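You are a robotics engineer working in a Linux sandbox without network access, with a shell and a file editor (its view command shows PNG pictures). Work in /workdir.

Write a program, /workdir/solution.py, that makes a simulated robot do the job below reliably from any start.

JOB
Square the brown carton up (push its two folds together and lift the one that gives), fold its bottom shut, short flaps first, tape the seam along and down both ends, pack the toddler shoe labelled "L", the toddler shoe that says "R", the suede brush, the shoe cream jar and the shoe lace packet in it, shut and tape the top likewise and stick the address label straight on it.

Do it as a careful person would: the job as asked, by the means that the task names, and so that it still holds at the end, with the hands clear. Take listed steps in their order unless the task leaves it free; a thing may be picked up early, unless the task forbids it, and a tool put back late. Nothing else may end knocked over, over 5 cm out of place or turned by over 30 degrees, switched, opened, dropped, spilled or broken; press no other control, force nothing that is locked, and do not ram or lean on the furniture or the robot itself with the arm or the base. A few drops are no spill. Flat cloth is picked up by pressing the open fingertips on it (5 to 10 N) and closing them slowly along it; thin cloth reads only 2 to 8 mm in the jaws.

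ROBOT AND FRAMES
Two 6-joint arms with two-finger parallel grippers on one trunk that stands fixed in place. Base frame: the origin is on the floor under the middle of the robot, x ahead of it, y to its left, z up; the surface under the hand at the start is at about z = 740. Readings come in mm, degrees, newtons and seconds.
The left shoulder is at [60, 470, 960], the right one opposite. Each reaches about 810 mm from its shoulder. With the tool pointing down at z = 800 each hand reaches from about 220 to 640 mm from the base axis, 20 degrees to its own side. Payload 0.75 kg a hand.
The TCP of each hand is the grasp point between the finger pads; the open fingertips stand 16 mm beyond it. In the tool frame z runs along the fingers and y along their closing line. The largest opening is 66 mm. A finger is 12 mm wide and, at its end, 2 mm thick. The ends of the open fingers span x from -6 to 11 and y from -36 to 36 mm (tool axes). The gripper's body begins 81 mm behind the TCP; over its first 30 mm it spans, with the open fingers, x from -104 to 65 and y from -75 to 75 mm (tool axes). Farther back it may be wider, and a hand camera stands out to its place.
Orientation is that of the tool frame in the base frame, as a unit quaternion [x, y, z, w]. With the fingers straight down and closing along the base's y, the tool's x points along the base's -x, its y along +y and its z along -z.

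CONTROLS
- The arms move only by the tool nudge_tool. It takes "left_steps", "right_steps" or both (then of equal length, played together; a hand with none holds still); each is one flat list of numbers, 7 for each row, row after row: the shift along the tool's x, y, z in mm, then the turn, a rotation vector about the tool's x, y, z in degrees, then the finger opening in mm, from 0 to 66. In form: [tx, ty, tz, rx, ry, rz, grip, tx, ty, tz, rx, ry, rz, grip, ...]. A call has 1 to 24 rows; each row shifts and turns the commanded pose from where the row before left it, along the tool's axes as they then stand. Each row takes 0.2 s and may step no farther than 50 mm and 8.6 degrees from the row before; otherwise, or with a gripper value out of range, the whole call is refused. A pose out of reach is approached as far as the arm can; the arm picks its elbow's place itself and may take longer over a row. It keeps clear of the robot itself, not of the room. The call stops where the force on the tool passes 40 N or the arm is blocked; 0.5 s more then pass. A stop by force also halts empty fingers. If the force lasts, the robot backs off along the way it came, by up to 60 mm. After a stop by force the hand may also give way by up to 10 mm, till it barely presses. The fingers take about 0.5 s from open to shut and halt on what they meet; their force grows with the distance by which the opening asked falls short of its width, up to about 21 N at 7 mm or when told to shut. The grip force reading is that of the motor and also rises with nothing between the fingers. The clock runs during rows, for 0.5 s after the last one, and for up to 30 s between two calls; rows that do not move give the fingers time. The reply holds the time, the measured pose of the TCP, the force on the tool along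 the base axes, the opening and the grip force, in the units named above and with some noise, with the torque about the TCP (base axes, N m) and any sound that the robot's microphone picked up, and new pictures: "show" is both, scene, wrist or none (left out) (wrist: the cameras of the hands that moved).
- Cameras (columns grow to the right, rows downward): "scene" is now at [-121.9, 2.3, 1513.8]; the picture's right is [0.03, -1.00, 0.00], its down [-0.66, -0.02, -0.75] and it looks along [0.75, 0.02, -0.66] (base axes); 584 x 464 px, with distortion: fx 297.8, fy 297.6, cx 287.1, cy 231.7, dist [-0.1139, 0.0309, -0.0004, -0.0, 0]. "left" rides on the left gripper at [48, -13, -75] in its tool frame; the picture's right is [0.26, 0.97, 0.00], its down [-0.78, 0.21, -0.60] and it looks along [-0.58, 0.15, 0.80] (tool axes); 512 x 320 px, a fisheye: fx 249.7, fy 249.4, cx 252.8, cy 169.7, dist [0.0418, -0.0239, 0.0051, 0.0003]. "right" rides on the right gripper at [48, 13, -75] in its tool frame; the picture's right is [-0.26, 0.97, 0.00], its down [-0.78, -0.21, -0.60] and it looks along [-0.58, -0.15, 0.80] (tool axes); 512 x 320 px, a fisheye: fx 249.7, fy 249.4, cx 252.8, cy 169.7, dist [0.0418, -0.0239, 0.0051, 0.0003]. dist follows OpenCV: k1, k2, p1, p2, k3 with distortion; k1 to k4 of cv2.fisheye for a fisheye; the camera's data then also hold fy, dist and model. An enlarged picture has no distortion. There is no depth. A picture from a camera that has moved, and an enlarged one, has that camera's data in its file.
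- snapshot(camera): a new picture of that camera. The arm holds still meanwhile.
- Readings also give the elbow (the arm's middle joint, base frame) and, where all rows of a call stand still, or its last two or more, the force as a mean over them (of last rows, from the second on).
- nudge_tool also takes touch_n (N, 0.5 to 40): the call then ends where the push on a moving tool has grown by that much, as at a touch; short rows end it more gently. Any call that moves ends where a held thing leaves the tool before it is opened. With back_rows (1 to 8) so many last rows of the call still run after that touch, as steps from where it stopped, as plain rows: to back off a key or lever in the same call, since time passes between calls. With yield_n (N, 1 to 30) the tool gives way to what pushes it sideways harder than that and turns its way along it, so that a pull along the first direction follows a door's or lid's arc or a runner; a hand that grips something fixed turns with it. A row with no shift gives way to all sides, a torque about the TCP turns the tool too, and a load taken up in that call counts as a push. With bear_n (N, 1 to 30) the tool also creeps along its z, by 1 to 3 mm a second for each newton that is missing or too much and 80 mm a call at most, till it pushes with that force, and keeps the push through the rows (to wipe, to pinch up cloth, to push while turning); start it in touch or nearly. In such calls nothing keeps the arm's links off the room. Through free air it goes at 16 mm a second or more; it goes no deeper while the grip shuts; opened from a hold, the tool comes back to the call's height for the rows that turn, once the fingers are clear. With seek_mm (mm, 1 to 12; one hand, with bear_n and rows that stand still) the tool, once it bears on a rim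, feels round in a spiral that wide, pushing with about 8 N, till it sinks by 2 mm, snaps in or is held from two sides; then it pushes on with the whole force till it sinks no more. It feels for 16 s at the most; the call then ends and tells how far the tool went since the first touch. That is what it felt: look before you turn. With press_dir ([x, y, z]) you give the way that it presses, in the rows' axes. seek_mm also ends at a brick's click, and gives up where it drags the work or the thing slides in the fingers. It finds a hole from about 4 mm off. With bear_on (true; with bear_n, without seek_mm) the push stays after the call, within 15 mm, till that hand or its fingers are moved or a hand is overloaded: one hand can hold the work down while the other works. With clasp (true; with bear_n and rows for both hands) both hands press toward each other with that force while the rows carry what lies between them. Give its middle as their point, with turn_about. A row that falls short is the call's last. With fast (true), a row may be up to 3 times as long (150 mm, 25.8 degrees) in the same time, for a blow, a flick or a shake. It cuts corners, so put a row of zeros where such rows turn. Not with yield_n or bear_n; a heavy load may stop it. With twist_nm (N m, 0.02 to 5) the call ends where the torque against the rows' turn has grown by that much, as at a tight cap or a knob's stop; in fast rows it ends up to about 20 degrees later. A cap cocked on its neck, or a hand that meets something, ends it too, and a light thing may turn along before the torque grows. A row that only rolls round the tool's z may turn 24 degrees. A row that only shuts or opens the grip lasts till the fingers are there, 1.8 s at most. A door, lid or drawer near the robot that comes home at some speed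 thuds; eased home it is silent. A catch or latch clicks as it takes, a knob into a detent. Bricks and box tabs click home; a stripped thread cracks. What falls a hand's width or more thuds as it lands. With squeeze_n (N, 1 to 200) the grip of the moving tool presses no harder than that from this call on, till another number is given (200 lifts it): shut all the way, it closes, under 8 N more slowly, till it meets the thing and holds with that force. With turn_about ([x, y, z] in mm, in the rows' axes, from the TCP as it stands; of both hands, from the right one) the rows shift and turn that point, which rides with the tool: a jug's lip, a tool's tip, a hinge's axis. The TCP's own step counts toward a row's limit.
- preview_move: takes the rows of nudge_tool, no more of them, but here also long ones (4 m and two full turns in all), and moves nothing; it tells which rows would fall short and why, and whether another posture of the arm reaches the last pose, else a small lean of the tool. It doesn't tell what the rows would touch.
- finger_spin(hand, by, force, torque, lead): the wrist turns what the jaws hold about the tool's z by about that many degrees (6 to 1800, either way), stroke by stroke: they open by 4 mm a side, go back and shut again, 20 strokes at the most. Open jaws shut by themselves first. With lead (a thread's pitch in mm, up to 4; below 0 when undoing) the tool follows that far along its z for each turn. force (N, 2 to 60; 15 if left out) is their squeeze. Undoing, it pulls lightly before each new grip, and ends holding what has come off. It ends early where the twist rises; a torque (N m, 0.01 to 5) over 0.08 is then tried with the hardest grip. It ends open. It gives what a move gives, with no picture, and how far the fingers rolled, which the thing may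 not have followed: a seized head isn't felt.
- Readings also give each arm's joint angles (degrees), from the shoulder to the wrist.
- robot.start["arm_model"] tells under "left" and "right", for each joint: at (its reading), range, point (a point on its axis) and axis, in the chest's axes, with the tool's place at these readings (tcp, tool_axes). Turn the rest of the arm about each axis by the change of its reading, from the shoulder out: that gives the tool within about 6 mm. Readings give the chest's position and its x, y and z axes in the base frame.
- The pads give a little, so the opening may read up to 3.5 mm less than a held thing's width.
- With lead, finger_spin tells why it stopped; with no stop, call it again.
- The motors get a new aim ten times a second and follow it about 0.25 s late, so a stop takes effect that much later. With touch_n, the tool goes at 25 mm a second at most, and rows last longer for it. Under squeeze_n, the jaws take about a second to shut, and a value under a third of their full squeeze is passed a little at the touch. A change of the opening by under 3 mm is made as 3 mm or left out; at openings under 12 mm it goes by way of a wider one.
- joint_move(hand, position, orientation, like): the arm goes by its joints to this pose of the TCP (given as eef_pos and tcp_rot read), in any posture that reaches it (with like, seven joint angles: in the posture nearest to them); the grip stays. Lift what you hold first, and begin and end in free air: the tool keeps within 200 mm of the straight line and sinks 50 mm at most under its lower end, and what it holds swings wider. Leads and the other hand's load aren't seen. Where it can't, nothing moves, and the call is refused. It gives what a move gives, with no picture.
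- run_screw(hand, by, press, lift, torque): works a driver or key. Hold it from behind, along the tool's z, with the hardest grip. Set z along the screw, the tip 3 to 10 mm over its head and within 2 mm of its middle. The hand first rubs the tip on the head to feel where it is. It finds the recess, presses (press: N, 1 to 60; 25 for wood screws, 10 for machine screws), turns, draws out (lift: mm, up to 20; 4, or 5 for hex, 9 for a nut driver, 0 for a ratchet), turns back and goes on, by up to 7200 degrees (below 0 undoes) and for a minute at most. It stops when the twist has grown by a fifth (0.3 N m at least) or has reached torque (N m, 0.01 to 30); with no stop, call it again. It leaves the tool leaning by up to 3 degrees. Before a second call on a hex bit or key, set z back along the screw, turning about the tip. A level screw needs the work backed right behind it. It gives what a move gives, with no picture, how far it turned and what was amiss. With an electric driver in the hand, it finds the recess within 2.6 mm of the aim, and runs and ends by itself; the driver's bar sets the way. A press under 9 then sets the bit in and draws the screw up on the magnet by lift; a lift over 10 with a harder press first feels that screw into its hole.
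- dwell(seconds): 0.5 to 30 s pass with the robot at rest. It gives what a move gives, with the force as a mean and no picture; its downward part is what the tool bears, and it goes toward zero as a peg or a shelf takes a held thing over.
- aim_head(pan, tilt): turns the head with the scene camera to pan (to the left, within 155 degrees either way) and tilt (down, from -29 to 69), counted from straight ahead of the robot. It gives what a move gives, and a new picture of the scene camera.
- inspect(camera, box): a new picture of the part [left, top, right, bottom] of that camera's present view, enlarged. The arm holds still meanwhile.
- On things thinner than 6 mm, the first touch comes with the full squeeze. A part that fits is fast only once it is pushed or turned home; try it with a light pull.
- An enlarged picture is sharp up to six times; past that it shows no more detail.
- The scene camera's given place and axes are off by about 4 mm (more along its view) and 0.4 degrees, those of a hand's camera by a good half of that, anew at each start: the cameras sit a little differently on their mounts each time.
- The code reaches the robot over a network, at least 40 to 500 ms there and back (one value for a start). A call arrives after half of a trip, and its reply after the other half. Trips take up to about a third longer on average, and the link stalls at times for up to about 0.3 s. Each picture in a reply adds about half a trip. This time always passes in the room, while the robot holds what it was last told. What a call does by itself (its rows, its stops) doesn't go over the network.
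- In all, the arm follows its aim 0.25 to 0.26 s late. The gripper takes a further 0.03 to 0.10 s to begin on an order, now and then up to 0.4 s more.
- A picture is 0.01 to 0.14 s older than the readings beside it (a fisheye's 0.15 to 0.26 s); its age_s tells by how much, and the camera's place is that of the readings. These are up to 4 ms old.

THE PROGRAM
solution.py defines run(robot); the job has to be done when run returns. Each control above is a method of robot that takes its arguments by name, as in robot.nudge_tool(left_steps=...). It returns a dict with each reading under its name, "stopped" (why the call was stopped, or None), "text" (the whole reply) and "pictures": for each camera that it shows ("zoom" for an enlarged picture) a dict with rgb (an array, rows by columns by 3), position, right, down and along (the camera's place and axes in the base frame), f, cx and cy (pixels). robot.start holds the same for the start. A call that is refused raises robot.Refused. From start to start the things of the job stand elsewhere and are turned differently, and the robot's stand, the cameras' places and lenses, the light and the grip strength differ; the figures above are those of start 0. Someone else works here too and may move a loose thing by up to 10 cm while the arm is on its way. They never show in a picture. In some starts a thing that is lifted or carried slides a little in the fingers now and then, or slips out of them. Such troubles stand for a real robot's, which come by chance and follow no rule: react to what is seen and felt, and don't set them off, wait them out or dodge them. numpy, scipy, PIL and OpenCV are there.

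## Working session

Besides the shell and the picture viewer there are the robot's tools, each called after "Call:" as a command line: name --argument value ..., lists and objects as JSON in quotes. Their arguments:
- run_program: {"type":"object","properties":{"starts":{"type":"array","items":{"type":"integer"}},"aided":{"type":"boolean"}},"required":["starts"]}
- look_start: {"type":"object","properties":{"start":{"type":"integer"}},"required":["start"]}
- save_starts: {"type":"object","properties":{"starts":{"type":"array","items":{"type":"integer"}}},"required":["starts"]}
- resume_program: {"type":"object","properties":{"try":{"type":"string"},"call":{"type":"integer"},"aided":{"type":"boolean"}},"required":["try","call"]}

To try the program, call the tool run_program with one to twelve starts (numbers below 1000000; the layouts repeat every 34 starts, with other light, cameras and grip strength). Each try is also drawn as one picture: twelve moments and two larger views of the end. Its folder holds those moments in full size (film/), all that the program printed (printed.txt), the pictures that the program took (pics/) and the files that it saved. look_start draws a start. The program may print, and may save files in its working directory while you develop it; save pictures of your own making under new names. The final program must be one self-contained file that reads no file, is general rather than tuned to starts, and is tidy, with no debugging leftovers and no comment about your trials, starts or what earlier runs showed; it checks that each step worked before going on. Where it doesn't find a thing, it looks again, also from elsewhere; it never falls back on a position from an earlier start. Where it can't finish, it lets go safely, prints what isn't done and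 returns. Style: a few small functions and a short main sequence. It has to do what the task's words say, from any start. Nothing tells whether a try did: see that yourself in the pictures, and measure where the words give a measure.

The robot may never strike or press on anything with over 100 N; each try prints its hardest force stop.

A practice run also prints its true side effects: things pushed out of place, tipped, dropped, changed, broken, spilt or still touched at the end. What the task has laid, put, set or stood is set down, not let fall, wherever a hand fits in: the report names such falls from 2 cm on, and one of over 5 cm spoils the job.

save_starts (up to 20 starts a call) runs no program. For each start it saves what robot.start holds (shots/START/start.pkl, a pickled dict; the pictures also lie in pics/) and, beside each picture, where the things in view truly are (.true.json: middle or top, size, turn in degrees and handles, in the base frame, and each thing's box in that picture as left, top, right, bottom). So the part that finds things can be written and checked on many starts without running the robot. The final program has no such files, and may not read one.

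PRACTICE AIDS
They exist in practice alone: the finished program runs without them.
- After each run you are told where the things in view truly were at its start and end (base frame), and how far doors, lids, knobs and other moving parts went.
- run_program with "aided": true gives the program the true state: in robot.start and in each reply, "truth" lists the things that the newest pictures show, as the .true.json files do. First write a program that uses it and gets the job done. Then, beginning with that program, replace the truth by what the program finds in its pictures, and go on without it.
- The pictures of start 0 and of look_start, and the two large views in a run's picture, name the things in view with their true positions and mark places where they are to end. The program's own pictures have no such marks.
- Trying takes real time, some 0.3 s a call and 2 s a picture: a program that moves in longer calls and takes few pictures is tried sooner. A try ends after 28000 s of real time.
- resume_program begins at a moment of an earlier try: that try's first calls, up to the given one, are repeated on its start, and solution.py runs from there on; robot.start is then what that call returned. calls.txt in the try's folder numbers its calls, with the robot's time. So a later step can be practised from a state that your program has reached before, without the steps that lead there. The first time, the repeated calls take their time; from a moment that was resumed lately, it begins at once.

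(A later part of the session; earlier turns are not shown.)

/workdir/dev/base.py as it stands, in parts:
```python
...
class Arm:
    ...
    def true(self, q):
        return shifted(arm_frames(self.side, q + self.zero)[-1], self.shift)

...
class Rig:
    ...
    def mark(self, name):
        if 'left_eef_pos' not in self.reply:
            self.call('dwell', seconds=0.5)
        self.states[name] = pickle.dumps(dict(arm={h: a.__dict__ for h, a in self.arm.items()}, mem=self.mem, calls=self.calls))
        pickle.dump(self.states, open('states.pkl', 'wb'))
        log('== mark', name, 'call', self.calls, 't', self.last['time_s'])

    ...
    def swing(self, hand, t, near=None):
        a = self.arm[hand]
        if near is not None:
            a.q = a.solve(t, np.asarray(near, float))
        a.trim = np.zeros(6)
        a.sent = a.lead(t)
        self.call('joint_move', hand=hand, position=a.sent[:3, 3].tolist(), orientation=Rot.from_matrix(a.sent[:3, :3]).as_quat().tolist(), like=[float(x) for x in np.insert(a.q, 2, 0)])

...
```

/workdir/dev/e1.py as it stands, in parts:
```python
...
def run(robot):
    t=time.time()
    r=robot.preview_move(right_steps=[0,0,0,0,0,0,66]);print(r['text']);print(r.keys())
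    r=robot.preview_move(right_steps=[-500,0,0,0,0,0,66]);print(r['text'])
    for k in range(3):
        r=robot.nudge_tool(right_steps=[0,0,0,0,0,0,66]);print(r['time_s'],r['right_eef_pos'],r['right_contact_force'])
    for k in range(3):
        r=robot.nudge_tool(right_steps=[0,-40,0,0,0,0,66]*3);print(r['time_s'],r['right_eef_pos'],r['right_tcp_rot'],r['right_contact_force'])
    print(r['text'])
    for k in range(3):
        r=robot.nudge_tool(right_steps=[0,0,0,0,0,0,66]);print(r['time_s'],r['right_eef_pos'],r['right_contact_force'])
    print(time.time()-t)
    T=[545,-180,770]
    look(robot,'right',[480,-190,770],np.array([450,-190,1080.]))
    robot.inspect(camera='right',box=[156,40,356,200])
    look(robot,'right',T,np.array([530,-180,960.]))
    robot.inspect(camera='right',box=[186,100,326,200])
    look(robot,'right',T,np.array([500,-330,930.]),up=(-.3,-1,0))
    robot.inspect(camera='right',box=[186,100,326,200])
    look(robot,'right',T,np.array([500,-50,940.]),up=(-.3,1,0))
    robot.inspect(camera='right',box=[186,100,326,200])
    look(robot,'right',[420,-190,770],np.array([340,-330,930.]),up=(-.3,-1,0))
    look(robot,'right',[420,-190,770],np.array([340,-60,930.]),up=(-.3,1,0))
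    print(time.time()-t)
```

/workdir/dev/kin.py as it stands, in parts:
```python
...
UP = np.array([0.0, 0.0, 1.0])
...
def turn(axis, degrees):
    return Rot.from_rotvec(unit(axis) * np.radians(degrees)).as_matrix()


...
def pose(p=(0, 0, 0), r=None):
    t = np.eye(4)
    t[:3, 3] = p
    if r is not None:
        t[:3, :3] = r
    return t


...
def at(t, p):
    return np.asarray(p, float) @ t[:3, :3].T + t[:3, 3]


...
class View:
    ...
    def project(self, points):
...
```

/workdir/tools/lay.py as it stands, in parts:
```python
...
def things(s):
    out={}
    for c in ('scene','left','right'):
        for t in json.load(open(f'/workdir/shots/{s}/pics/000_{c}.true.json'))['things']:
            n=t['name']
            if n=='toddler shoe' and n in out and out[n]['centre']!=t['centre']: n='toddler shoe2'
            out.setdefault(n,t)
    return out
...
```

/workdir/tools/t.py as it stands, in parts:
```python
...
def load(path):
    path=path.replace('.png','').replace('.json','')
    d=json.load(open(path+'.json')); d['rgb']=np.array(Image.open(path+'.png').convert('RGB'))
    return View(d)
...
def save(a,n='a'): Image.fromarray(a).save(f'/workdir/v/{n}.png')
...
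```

View /workdir/start0/pics/000_scene.png

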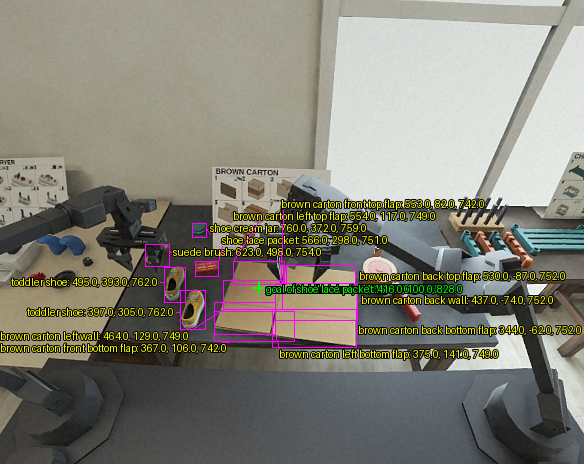

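```bash
cd /workdir && cat tools/cal3.py tools/lay.py tools/mont.py tools/crop.py; python3 tools/lay.py; cat shots/12/pics/000_scene.true.json | head -c 3500
```

```text
import sys; sys.path.insert(0,'/workdir/tools')
from t import *
from scipy.ndimage import map_coordinates
np.set_printoptions(precision=2)
def edges(c,dim):
    LF,SF,YR,YL,SL=dim
    segs=[]
    def zz(y): return 753.7 if y<-50 else 753.7-(y+50)/170*6.0
    def S(a,b,n,k): segs.append((vec(c[0]+a[0],c[1]+a[1],zz(a[1])),vec(c[0]+b[0],c[1]+b[1],zz(b[1])),vec(*n,0),k))
    for s in (1,-1):
        S((s*LF,-282),(s*LF,-58),(s,0),14)
        S((s*56,YR),(s*125,YR),(0,-1),6)
        S((s*56,YL),(s*120,YL),(0,1),6)
        S((s*60,-50-SL),(s*120,-50-SL),(0,1),4)
        S((s*60,-50+SL),(s*120,-50+SL),(0,-1),4)
    P=[];N=[];K=[]
    for j,(a,b,n,k) in enumerate(segs):
        P+=[a+(b-a)*t for t in np.linspace(0,1,k)];N+=[n]*k;K+=[j%5]*k
    return np.array(P),np.array(N),np.array(K)
def torques(side,q):
    f=arm_frames(side,q); 
    coms=[(at(f[1],(30,0,170)),0.8),(at(f[2],(0,0,110)),0.35),(at(f[3],(0,0,260)),0.4),(at(f[4],(0,0,40)),0.12),(at(f[5],(-10,0,85)),0.6)]
    ax=[None,f[1][:3,1],f[2][:3,1],-side*f[3][:3,2],f[4][:3,1],-side*f[5][:3,2]]
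    return np.array([0]+[sum(np.cross((c-f[i][:3,3])/1000,vec(0,0,-9.81*m))@ax[i] for c,m in coms[i-1:]) for i in range(1,6)])
def match(v,feat,P,N,K,rng):
    u=v.project(P); tg=v.project(P+np.cross(UP,N))-u; n=np.c_[tg[:,1],-tg[:,0]]; n/=np.linalg.norm(n,axis=1)[:,None]
    n*=np.sign(((v.project(P+N)-u)*n).sum(1))[:,None]
    s=np.arange(-rng-3,rng+3.01,0.25); pts=u[:,None]+s[None,:,None]*n[:,None]
    prof=map_coordinates(feat,[pts[...,1],pts[...,0]],order=1,cval=np.nan)
    gr=np.nan_to_num(prof[:,:-8]-prof[:,8:])[:,8:-8]; ss=s[4:-4][8:-8]
    k=gr.argmax(1); best=gr.max(1)
    w=np.clip(gr-0.6*best[:,None],0,None)*(abs(ss[None]-ss[k][:,None])<2); d=(w*ss).sum(1)/(w.sum(1)+1e-9)
    ok=(best>18)&((((v.pose[:3,3]-P)*N).sum(1)<20)|(K>2))
    if rng>4: ok&=K<3
    return u+n*d[:,None],n,ok
D=pickle.load(open('/workdir/v/cal1.pkl','rb')); C={10:(441,0),13:(441,150),12:(441,100)}
i=0
for st in (10,13,12):
    files=[f for f in sorted(glob.glob(f'/workdir/runs/007_start{st}/pics/*.png')) if '/000_' not in f and 'scene' not in f]
    for f in files:
        d=D[i];i+=1; d['v']=load(f); d['T0']=d['v'].pose.copy(); d['feat']=cv2.GaussianBlur(d['v'].rgb[...,0].astype(np.float32),(0,0),0.6)
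        d['side']=1 if d['h']=='left' else -1; d['tau']=torques(d['side'],d['q']); d['fk']=arm_frames(d['side'],d['q'])[-1]

dim=vec(136.9,129.5,-287.1,117.5,2.8)
variants={'q+tooltrans':dict(ct=20,cr=.25,fl=1e-3,bt=1e-3,br=1e-3),'q+tool6':dict(ct=20,cr=5,fl=1e-3,bt=1e-3,br=1e-3),'q+basetrans':dict(ct=1.5,cr=.25,fl=1e-3,bt=20,br=1e-3),'all':dict(ct=20,cr=5,fl=1,bt=20,br=3)}
for st in (10,13,12):
  for h in ('right','left'):
    G=[d for d in D if d['st']==st and d['h']==h]
    def campose(d,x):
        q=d['q']+x[:6]+np.r_[0,x[12:17]]*d['tau']; S=pose(shoulder(d['side']))
        return S@pose(x[17:20],from_rotvec(x[20:23]))@inv(S)@arm_frames(d['side'],q)[-1]@pose(x[6:9],from_rotvec(x[9:12]))@inv(d['fk'])@d['T0']
    P,N,K=edges(C[st],dim)
    def r0(x):
        o=[]
        for d in G:
            T=campose(d,x)@inv(d['T0'])@d['M']; e=inv(d['T']@pose((0,0,200)))@T@pose((0,0,200)); o+=[e[:3,3]/3,rotvec(e[:3,:3])]
        return np.r_[np.concatenate(o),x/sig]
    def r1(z):
        x=z*sig;o=[]
        for d in G:
            d['v'].pose=campose(d,x); t,n,ok=d['m']; o.append(((d['v'].project(P)-t)*n).sum(1)[ok])
        return np.r_[np.concatenate(o),z*0.5]
    mk=lambda V:np.r_[[3]*6,[V['ct']]*3,[V['cr']]*3,[V['fl']]*5,[V['bt']]*3,[V['br']]*3]
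    sig=mk(variants['all']); x=least_squares(r0,np.zeros(23),loss='cauchy').x
    for rng in (8,4,3):
        for d in G: d['v'].pose=campose(d,x); d['m']=match(d['v'],d['feat'],P,N,K,rng)
        x=least_squares(r1,x/sig,loss='soft_l1',f_scale=0.4).x*sig
    for name,V in variants.items():
        sig=mk(V); r=least_squares(r1,np.clip(x/sig,-2,2),loss='soft_l1',f_scale=0.4); y=r.x*sig; e=r.fun[:-23]
        print(st,h[0],name,'%.2f %.2f'%(np.median(abs(e)),np.percentile(abs(e),90)),'dq',y[:6].round(1),'tool',y[6:12].round(1),*(['flex',y[12:17]] if V['fl']>.1 else []),*(['base',y[17:].round(1)] if V['bt']>.1 else []))
import sys; sys.path.insert(0,'/workdir/tools')
from t import *
def things(s):
    out={}
    for c in ('scene','left','right'):
        for t in json.load(open(f'/workdir/shots/{s}/pics/000_{c}.true.json'))['things']:
            n=t['name']
            if n=='toddler shoe' and n in out and out[n]['centre']!=t['centre']: n='toddler shoe2'
            out.setdefault(n,t)
    return out
if __name__=='__main__':
  for s in range(34):
    T=things(s); f=lambda n:'(%3d,%4d,%4d)'%(*T[n]['centre'][:2],T[n]['yaw']) if n in T else '      --       '
    print('%2d'%s,*[f(n) for n in ('brown carton','red tape gun','address label','toddler shoe','toddler shoe2','suede brush','shoe cream jar','shoe lace packet')], T.get('brown carton',{}).get('size'))
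import sys
from PIL import Image, ImageDraw
def mont(files,out,cols=2,scale=1.0):
    ims=[Image.open(f).convert('RGB') for f in files]
    ims=[i.resize((int(i.width*scale),int(i.height*scale)),Image.LANCZOS) for i in ims]
    w=max(i.width for i in ims);h=max(i.height for i in ims)
    rows=(len(ims)+cols-1)//cols
    M=Image.new('RGB',(w*cols,h*rows))
    for k,(i,f) in enumerate(zip(ims,files)):
        M.paste(i,((k%cols)*w,(k//cols)*h))
        d=ImageDraw.Draw(M); t=f.split('/')[-1][:-4]
        d.rectangle([(k%cols)*w,(k//cols)*h,(k%cols)*w+6*len(t)+4,(k//cols)*h+12],fill=(0,0,0))
        d.text(((k%cols)*w+2,(k//cols)*h),t,fill=(255,255,0))
    M.save(out)
if __name__=='__main__':
    mont(sys.argv[4:],sys.argv[1],int(sys.argv[2]),float(sys.argv[3]))
"""crop.py x0 y0 x1 y1 scale cols [last n]: crops of the last run's scene pictures"""
import sys; sys.path.insert(0,'/workdir/tools')
from t import *
x0,y0,x1,y1=map(int,sys.argv[1:5]); k=float(sys.argv[5]); c=int(sys.argv[6])
fs=[f for f in sorted(glob.glob(last()+'/pics/*scene.png')) if '/000_' not in f]
if len(sys.argv)>7: fs=eval('fs['+sys.argv[7]+']')
I=[cv2.putText(cv2.resize(np.array(Image.open(f).convert('RGB'))[y0:y1,x0:x1],None,fx=k,fy=k,interpolation=cv2.INTER_CUBIC),os.path.basename(f)[:3],(2,12),0,.45,(255,255,0)) for f in fs]
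I+=[I[0]*0]*(-len(I)%c)
save(np.vstack([np.hstack(I[i:i+c]) for i in range(0,len(I),c)]))
 0       --              --              --        (495, 393,  10) (397, 305,  -2) (623, 498, 156) (760, 372,  80) (566, 298, -78) None
 1 (491,  50, -90)       --        (561,-500, -90) (421, 335,   0) (442, 242,-177) (556, 344,   0) (688, 317,-165) (557, 415,  34) [240.0, 101.0, 4.0]
 2 (345,  90, -76)       --        (431,-477, -77) (372, 405, -15) (340, 291, -21) (561, 193, 132) (507, 426, 123) (598, 303,  82) [240.0, 101.0, 4.0]
 3 (425,  62, -85)       --        (584,-511,-126) (529, 390, -32) (398, 285,  -4) (543, 228, 167) (646, 190,  45) (730, 298, -54) [240.0, 101.0, 4.0]
 4 (379,  73, -84)       --        (438,-505, -74) (437, 442,  31) (357, 272,  12) (537, 288, -42) (568, 185, 160) (672, 327, 176) [240.0, 101.0, 4.0]
 5       --        (455,-198,   5) (511,-350, -90) (371, 485,   0) (508, 403,  88) (619, 366,-153) (494, 570,  88) (649, 442,-176) None
 6 (395,  34,-105)       --        (557,-560,-104) (336, 232,  -6) (511, 263,   8) (564,  72,  70) (409, 382,-106) (690, 264, 150) [240.0, 101.0, 4.0]
 7 (441, 200, -90) (455,-198,   5) (511,-350, -90) (371, 485,   0) (330, 391, -23) (506, 379,-109) (595, 498,-172) (680, 501,-179) [240.0, 101.0, 4.0]
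 8 (491, 150, -90) (505,-248,   5) (561,-400, -90) (421, 435,   0) (421, 345,   0) (459, 537,-103) (709, 463,  49) (643, 372, 168) [240.0, 101.0, 4.0]
 9       --        (505,-248,   5) (561,-400, -90) (421, 435,   0) (421, 345,   0) (604, 336,  19) (395, 525, -80) (614, 521, -98) None
10 (441,   0, -90)       --        (511,-550, -90) (371, 285,   0) (371, 195,   0) (623, 100,  63) (675, 202, -39) (554, 365, -57) [240.0, 101.0, 4.0]
11 (491, 150, -90)       --        (561,-400, -90) (421, 435,   0) (628, 525,  92) (641, 346, -95) (717, 429,-109) (546, 458, 126) [240.0, 101.0, 4.0]
12 (441, 100, -90) (455,-298,   5) (511,-450, -90) (371, 385,   0) (669, 396, -71) (504, 267, -34) (558, 453, -73) (606, 263, -88) [240.0, 101.0, 4.0]
13 (441, 150, -90)       --        (511,-400, -90) (371, 435,   0) (371, 345,   0) (600, 522, -69) (493, 466, 170) (631, 392,  68) [240.0, 101.0, 4.0]
14       --        (455,-298,   5) (511,-450, -90) (371, 385,   0) (524, 276,  19) (663, 342, -45) (418, 470,-177) (545, 447,-123) None
15 (421,  76, -75)       --        (551,-480, -88) (454, 350,  -2) (429, 449,  -6) (308, 328,-126) (618, 338, -11) (612, 243,-119) [240.0, 101.0, 4.0]
16 (389,  16, -92)       --        (558,-518,-120) (383, 346, -19) (383, 211, 157) (559, 191,-104) (645, 308,-124) (527, 397,  84) [240.0, 101.0, 4.0]
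17 (487, 167, -83) (587,-212,  -2) (565,-377, -82) (471, 487, -13) (789, 499,-165) (712, 225,-114) (647, 489,  27) (510, 348,  -4) [240.0, 101.0, 4.0]
18       --              --        (444,-560, -98) (316, 316,  21) (344, 214,  -2) (655, 150, 149) (483, 209,-144) (584, 358,  87) None
19       --              --        (414,-578, -99) (366, 306,  -3) (350, 192, -10) (627, 211, -73) (625, 339,  15) (547, 274, -93) None
20 (476, 123, -86)       --        (386,-451, -82) (401, 458,   1) (411, 307, -12) (598, 312,  35) (542, 537, -61) (706, 307, 142) [240.0, 101.0, 4.0]
21 (334,  26, -93)       --        (435,-533,-111) (320, 361, -11) (432, 228, -20) (583, 221,  65) (586, 415,  91) (494, 435, -28) [240.0, 101.0, 4.0]
22 (406,  71, -89)       --        (602,-538, -60) (349, 369,  -9) (366, 276,   0) (504, 261,-102) (492, 434, 140) (605, 307, 111) [240.0, 101.0, 4.0]
23 (441, 100, -90) (455,-298,   5) (511,-450, -90) (371, 385,   0) (371, 295,   0) (659, 282,-126) (436, 478, -21) (559, 353, 167) [240.0, 101.0, 4.0]
24       --              --        (567,-492, -66) (394, 437,   9) (393, 271,  -8) (624, 122,  85) (644, 299,  54) (512, 348, -65) None
25 (422,  32, -79)       --        (427,-526, -96) (366, 342,   8) (395, 237,-166) (477, 441,  47) (713, 240, 134) (612, 304,  35) [240.0, 101.0, 4.0]
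26 (372, 187, -74)       --        (547,-385, -77) (338, 497,  13) (432, 395,  12) (608, 415,-145) (506, 504,  15) (624, 562, -92) [240.0, 101.0, 4.0]
27 (290, 147, -79) (418,-230,  12) (556,-433, -81) (334, 442,   8) (390, 352,  10) (433, 541, -50) (569, 262,  17) (618, 419, 128) [240.0, 101.0, 4.0]
28       --        (474,-173,  -8) (524,-363,-122) (440, 502, -11) (339, 399,   8) (439, 605, 167) (321, 572, -20) (555, 435,  75) None
29       --        (456,-154,  -1) (394,-378,-116) (348, 482, -11) (586, 264,  94) (485, 428, 140) (406, 583, 140) (600, 451, 154) None
30 (441, 100, -90)       --        (511,-450, -90) (371, 385,   0) (319, 288, -24) (505, 342,  87) (602, 464,-139) (679, 367, 139) [240.0, 101.0, 4.0]
31 (349, 162, -75)       --        (613,-485, -57) (356, 356,   7) (528, 272,   4) (695, 306,  32) (345, 466,-153) (527, 447,  57) [240.0, 101.0, 4.0]
32 (412, 116, -66)       --        (496,-479, -86) (350, 399,  28) (371, 295,   0) (608, 399, -96) (527, 351, -49) (486, 472,  38) [240.0, 101.0, 4.0]
33       --        (455,-298,   5) (511,-450, -90) (371, 385,   0) (371, 295,   0) (554, 350, -65) (624, 152, 173) (670, 313, 178) None
{"time_s": 0.0, "things": [{"name": "brown carton", "centre": [441.0, 100.0, 742.0], "size": [240.0, 101.0, 4.0], "yaw": -90.0, "tilt": 0, "foot_top_z": [740.0, 743.0]}, {"name": "toddler shoe", "centre": [371.0, 385.0, 762.0], "size": [130.0, 56.0, 44.0], "yaw": 0.0, "tilt": 0, "foot_top_z": [740.0, 784.0], "box": [134, 282, 165, 327]}, {"name": "brown carton inside", "top": [396.0, 100.0, 828.0], "size": [228.0, 158.0], "yaw": -90.0}, {"name": "toddler shoe", "centre": [669.0, 396.0, 762.0], "size": [130.0, 56.0, 44.0], "yaw": -71.0, "tilt": 0, "foot_top_z": [740.0, 784.0], "box": [152, 216, 194, 237]}, {"name": "suede brush", "centre":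 [504.0, 267.0, 754.0], "size": [95.0, 34.0, 28.0], "yaw": -34.0, "tilt": 0, "foot_top_z": [740.0, 768.0], "box": [186, 252, 216, 281]}, {"name": "shoe cream jar", "centre": [558.0, 453.0, 759.0], "size": [52.0, 52.0, 38.0], "yaw": -73.0, "tilt": 0, "foot_top_z": [740.0, 778.0], "box": [136, 240, 156, 260]}, {"name": "shoe lace packet", "centre": [606.0, 263.0, 751.0], "size": [75.0, 40.0, 22.0], "yaw": -88.0, "tilt": 0, "foot_top_z": [740.0, 762.0], "box": [196, 235, 223, 249]}, {"name": "address label", "centre": [511.0, -450.0, 815.0], "size": [76.0, 114.0, 0.0], "yaw": -90.0, "tilt": 0, "foot_top_z": [814.0, 816.0], "box": [435, 240, 473, 272]}, {"name": "brown carton back bottom flap", "centre": [347.0, -70.0, 752.0], "handles": [[312.0, -109.0, 752.0]], "moves": "turns", "axis": [0.0, -1.0, 0.0], "pivot": [390.0, -70.0, 752.0], "now": 0.0, "shut_open": [90.0, 0.0], "box": [273, 301, 368, 333]}, {"name": "brown carton back wall", "centre": [441.0, -70.0, 752.0], "moves": "turns", "axis": [-1.0, 0.0, 0.0], "pivot": [441.0, -190.0, 750.0], "now": 178.0, "shut_open": [90.0, 0.0], "box": [273, 272, 365, 304]}, {"name": "brown carton front bottom flap", "centre": [347.0, 100.0, 742.0], "handles": [[312.0, 139.0, 742.0]], "moves": "turns", "axis": [0.0, 1.0, 0.0], "pivot": [390.0, 100.0, 742.0], "now": 0.0, "shut_open": [90.0, 0.0], "box": [206, 303, 299, 334]}, {"name": "brown carton back top flap", "centre": [535.0, -70.0, 752.0], "handles": [[570.0, -70.0, 752.0]], "moves": "turns", "axis": [0.0, 1.0, 0.0], "pivot": [492.0, -70.0, 752.0], "now": 0.0, "shut_open": [90.0, 0.0], "box": [277, 250, 358, 274]}, {"name": "brown carton left bottom flap", "centre": [351.0, 135.0, 749.0], "handles": [[316.0, 108.0, 750.0]], "moves": "turns", "axis": [0.0, -1.0, 0.03], "pivot": [394.0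, 135.0, 749.0], "now": 0.0, "shut_open": [90.0, 0.0], "box": [206, 299, 273, 329]}, {"name": "brown carton left wall", "centre": [441.0, 135.0, 749.0], "moves": "turns", "axis": [-1.0, 0.0, 0.0], "pivot": [441.0, 50.0, 750.0], "now": 2.0, "shut_open": [90.0, 0.0], "box": [211, 273, 275, 301]}, {"name": "red tape gun", "centre": [455.0, -298.0, 769.0], "size": [307.0, 125.0, 58.0], "yaw": 5.0, "tilt": 0, "foot_top_z": [740.0, 798.0], "handles": [[363.0, -323.0, 769.0]], "box": [372, 234, 430, 333]}, {"name": "brown carton front top flap", "centre": [535.0, 100.0, 742.0], "handles": [[570.0, 100.0, 742.0]], "moves": "turns", "axis": [0.0, -1.0, 0.0], "pivot": [492.0, 100.0, 742.0], "now": 0.0, "shut_open": [90.0, 0.0], "box": [275, 252, 278, 272]}]}
```

```bash
cd /workdir && for r in 055 056 007; do for d in runs/${r}_*; do echo $d; ls -l --time-style=full-iso $d | awk '{print $7,$9}' | tail -n +2 | tr '\n' ' '; echo; tail -1 $d/calls.txt | cut -c1-100; done; done; python3 - <<'E'
import sys; sys.path.insert(0,'tools')
from t import *
import lay
for s in range(34):
    d=pickle.load(open(f'shots/{s}/start.pkl','rb'))
    T=lay.things(s)
    print(s,[t['foot_top_z'] for n,t in T.items() if n in('suede brush','address label')],d['chest position'],np.round(d['left_eef_pos']),np.round(d['right_eef_pos']),d['head pan, tilt'],np.round(d['pictures']['scene']['position'])) if s%4==3 else 0
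I=[cv2.putText(np.array(Image.open(f'shots/{s}/pics/000_scene.png').convert('RGB'))[150:420,60:560].copy(),str(s),(5,15),0,.6,(255,0,0),2) for s in (27,21,18,29,17,32)]
save(np.vstack([np.hstack(I[i:i+2]) for i in range(0,6,2)]))
E
```

```text
runs/055_start12
00:00:00.000000000 calls.txt 00:33:08.728929152 film 00:00:00.000000000 film.png 00:32:45.473454098 log.txt 00:32:43.710929313 pics 00:28:55.788011988 printed.txt 00:28:55.387899922 solution.py 00:32:45.473454098 states.pkl 00:32:45.476928302 trace.pkl 
325 628.2 s nudge_tool
runs/056_start12
00:00:00.000000000 calls.txt 00:38:08.516940109 film 00:00:00.000000000 film.png 00:37:42.083659678 log.txt 00:37:39.919455077 pics 00:35:19.691601356 printed.txt 00:35:19.385190904 solution.py 00:37:42.083659678 states.pkl 00:37:42.085507598 trace.pkl 
334 656.6 s nudge_tool
runs/007_start10
00:00:00.000000000 calls.txt 20:52:01.212444235 film 00:00:00.000000000 film.png 20:51:50.982931697 log.txt 20:51:50.972443861 pics 20:48:52.819726166 printed.txt 20:48:52.475240357 solution.py 20:51:50.982931697 states.pkl 20:51:50.983464807 trace.pkl 
91 150.4 s snapshot
runs/007_start12
00:00:00.000000000 calls.txt 20:52:05.072444376 film 00:00:00.000000000 film.png 20:51:56.009589627 log.txt 20:51:56.000787398 pics 20:48:54.280723389 printed.txt 20:48:53.959566988 solution.py 20:51:56.009589627 states.pkl 20:51:56.010133187 trace.pkl 
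91 158.4 s snapshot
runs/007_start13
00:00:00.000000000 calls.txt 20:51:59.332444166 film 00:00:00.000000000 film.png 20:51:49.104200469 log.txt 20:51:49.094985159 pics 20:48:53.626666348 printed.txt 20:48:53.294787058 solution.py 20:51:49.104200469 states.pkl 20:51:49.104826429 trace.pkl 
91 152.9 s snapshot
3 [[740.0, 768.0], [814.0, 816.0]] [0.0, 0.1, 960.0] [ 357.  218. 1033.] [343. -86. 979.] [2.6, 44.1] [-124.    4. 1510.]
7 [[740.0, 768.0], [814.0, 816.0]] [-0.1, -0.0, 960.0] [369. 401. 984.] [353.   8. 953.] [3.2, 42.4] [-123.    5. 1512.]
11 [[740.0, 768.0], [814.0, 816.0]] [0.1, -0.3, 959.9] [ 436.  376. 1050.] [288.  18. 954.] [7.8, 43.1] [-124.   11. 1511.]
15 [[740.0, 768.0], [814.0, 816.0]] [0.0, -0.0, 960.0] [ 416.  346. 1015.] [352. -30. 999.] [-0.9, 45.0] [-125.   -1. 1508.]
19 [[740.0, 768.0], [814.0, 816.0]] [-0.1, -0.0, 960.1] [ 308.  175. 1075.] [ 281.  -72. 1076.] [-8.8, 57.3] [-137.  -11. 1492.]
23 [[740.0, 768.0], [814.0, 816.0]] [0.2, -0.2, 960.2] [ 445.  405. 1018.] [ 350.  -55. 1022.] [-4.8, 57.8] [-137.   -6. 1491.]
27 [[740.0, 768.0], [814.0, 816.0]] [0.1, -0.1, 959.8] [ 340.  437. 1052.] [353.   4. 953.] [-1.1, 44.2] [-124.   -2. 1509.]
31 [[740.0, 768.0], [814.0, 816.0]] [-0.0, 0.1, 960.0] [ 325.  357. 1011.] [353.  20. 953.] [5.7, 53.3] [-133.    7. 1497.]
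```

View /workdir/v/a.png

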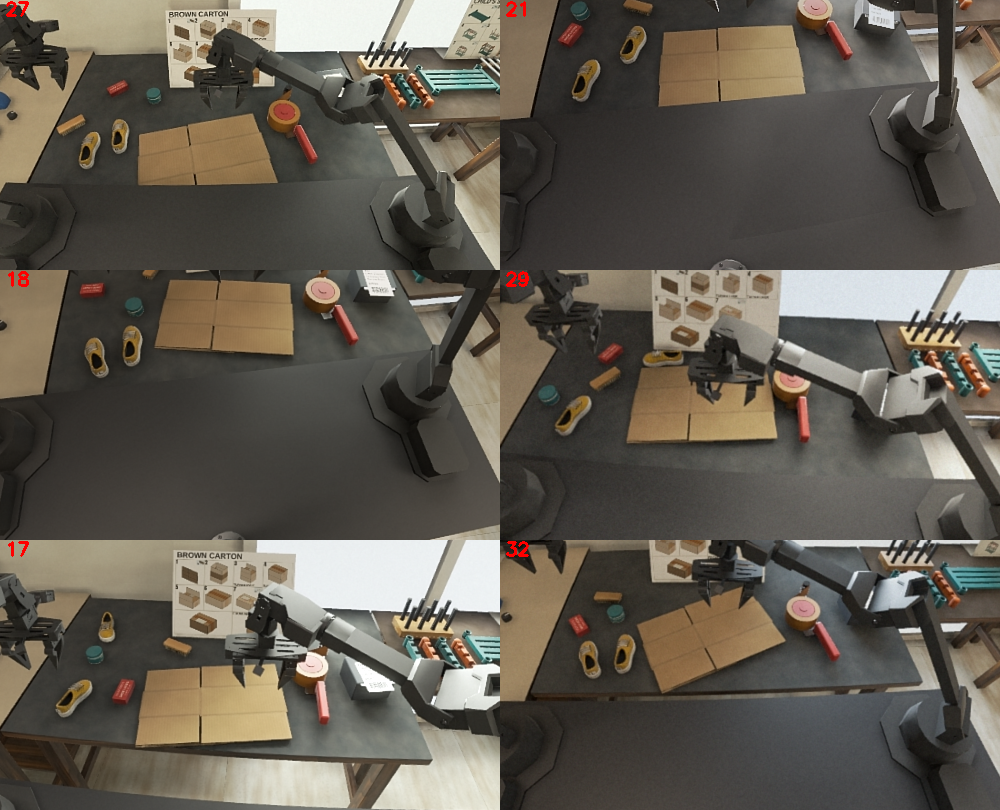

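```bash
cd /workdir && ls runs/054_start12/pics runs/055_start12/pics | grep left | grep png | tr '\n' ' '; python3 tools/mont.py v/a.png 2 1.0 $(ls runs/055_start12/pics/*left.png | sed -n '2p;4p;5p;8p'); cat runs/055_start12/pics/$(ls runs/055_start12/pics | grep left.json | sed -n 2p)
```

```text
216_left.png 221_left.png 228_left.png 239_left.png 243_left.png 248_left.png 261_left.png 266_left.png 272_left.png 302_left.png 307_left.png 311_left.png 324_left.png 328_left.png 334_left.png {"position": [515.2, 368.8, 886.4], "right": [0.9106, 0.4113, -0.0421], "down": [0.2535, -0.4754, 0.8424], "along": [0.3265, -0.7778, -0.5371], "f": 249.7, "cx": 252.8, "cy": 169.7, "fy": 249.4, "dist": [0.0418, -0.0239, 0.0051, 0.0003], "model": "fisheye", "age_s": 0.216}
```

View /workdir/v/a.png

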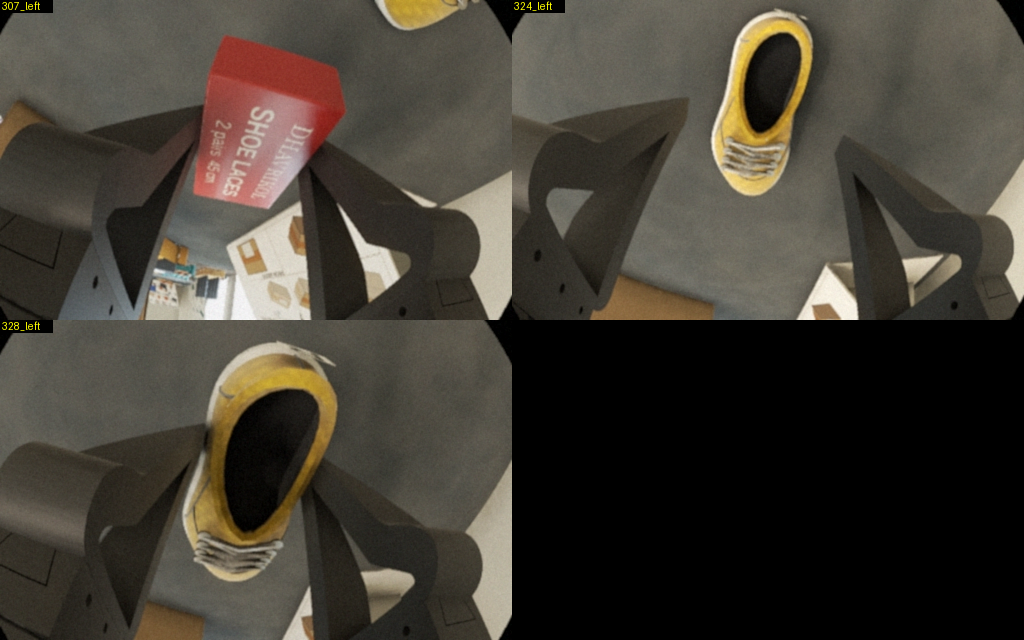

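```bash
cd /workdir && cat > tools/colstat.py <<'E'
import sys; sys.path.insert(0,'/workdir/tools')
from t import *
import lay
from collections import defaultdict
S=defaultdict(list)
for s in range(34):
  T=lay.things(s)
  for cam in ('scene','left','right'):
    v=load(f'/workdir/shots/{s}/pics/000_{cam}.png'); J={t['name'] for t in json.load(open(f'/workdir/shots/{s}/pics/000_{cam}.true.json'))['things'] if 'box' in t or t['name']=='brown carton'}
    im=cv2.GaussianBlur(v.rgb,(0,0),.6)
    def add(k,n,pts):
        if n not in T or n not in J and n!='brown carton': return
        t=T[n]; P=at(pose((*t['centre'][:2],740),turn(UP,t['yaw'])),np.array(pts,float)); u=v.project(P).round().astype(int)
        if (u<2).any() or (u>=np.array(im.shape[1::-1])-2).any(): return
        c=np.median(im[u[:,1],u[:,0]],0).astype(np.float32)
        S[k,cam=='scene'].append(cv2.cvtColor(c[None,None]/255,cv2.COLOR_RGB2HSV)[0,0]*(1,100,255))
    add('card','brown carton',[(x,y,13) for x in (0,-80,100,200) for y in (-90,0,90)])
    add('shoe','toddler shoe',[(50,0,22),(52,6,21),(52,-6,21)])
    add('brush','suede brush',[(x,0,28) for x in (-30,0,30)])
    add('jar','shoe cream jar',[(x,0,38) for x in (-10,0,10)])
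    add('packet','shoe lace packet',[(x,y,22) for x in (-28,28) for y in (-12,12)])
    add('handle','red tape gun',[(x,-15,46) for x in (-120,-90,-60)])
    add('roll','red tape gun',[(36+47*np.cos(a),7.5+47*np.sin(a),52) for a in range(6)])
    add('core','red tape gun',[(36+25*np.cos(a),7.5+25*np.sin(a),54) for a in range(6)])
    add('table','toddler shoe',[(x,y,0) for x in (-90,100) for y in (-55,55)])
for k in sorted(S):
    a=np.array(S[k]); a[:,0]=(a[:,0]+60)%360-60
    print(k,len(a),*[n+str(np.percentile(a[:,i],[0,10,50,90,100]).round().astype(int)) for i,n in enumerate('HSV')])
E
python3 tools/colstat.py
```

```text
('brush', False) 43 H[ 28  29  32  50 240] S[ 3 11 52 60 62] V[ 30  47 147 186 207]
('brush', True) 34 H[ 28  29  31  34 105] S[11 50 57 61 66] V[ 38 121 141 175 202]
('card', False) 20 H[31 33 36 40 42] S[30 31 44 48 49] V[144 149 169 196 210]
('card', True) 24 H[31 31 33 39 41] S[31 33 45 50 54] V[116 128 151 192 209]
('core', False) 12 H[  0  19  28  37 215] S[ 6 17 24 32 35] V[ 30  35  51 222 251]
('core', True) 12 H[-47 -10   9  15  19] S[ 4  6 14 52 68] V[158 162 219 250 254]
('handle', False) 12 H[ 2  4  7 34 45] S[ 9 14 36 63 71] V[ 44  46 197 234 236]
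('handle', True) 12 H[-3 -2  5 10 11] S[15 15 24 60 63] V[168 181 230 248 250]
('jar', False) 41 H[ 32  34 167 180 181] S[ 6 13 35 42 44] V[ 34  54  99 119 165]
('jar', True) 34 H[152 160 173 180 181] S[24 33 37 42 45] V[ 69  80  87 108 123]
('packet', False) 44 H[  3   6  10  38 203] S[ 4  9 49 65 69] V[ 38  53 101 160 181]
('packet', True) 34 H[ 4  5  7  8 11] S[41 55 62 68 73] V[ 55  89 129 158 178]
('roll', False) 12 H[24 25 31 40 42] S[19 26 35 61 65] V[ 33  39  62 109 240]
('roll', True) 12 H[-20  14  24  33  36] S[ 1  5 19 52 65] V[114 144 205 248 249]
('shoe', False) 52 H[ 20  33  40  53 210] S[ 2 13 42 74 79] V[ 43  55 143 191 214]
('shoe', True) 34 H[28 33 38 43 44] S[34 38 54 66 73] V[ 94 115 145 174 195]
('table', False) 21 H[ 26  30  45 166 276] S[ 3  6 11 18 36] V[ 47  56  64  76 117]
('table', True) 34 H[ 25  28  43  77 160] S[ 2  4 12 22 28] V[46 48 55 70 76]
```

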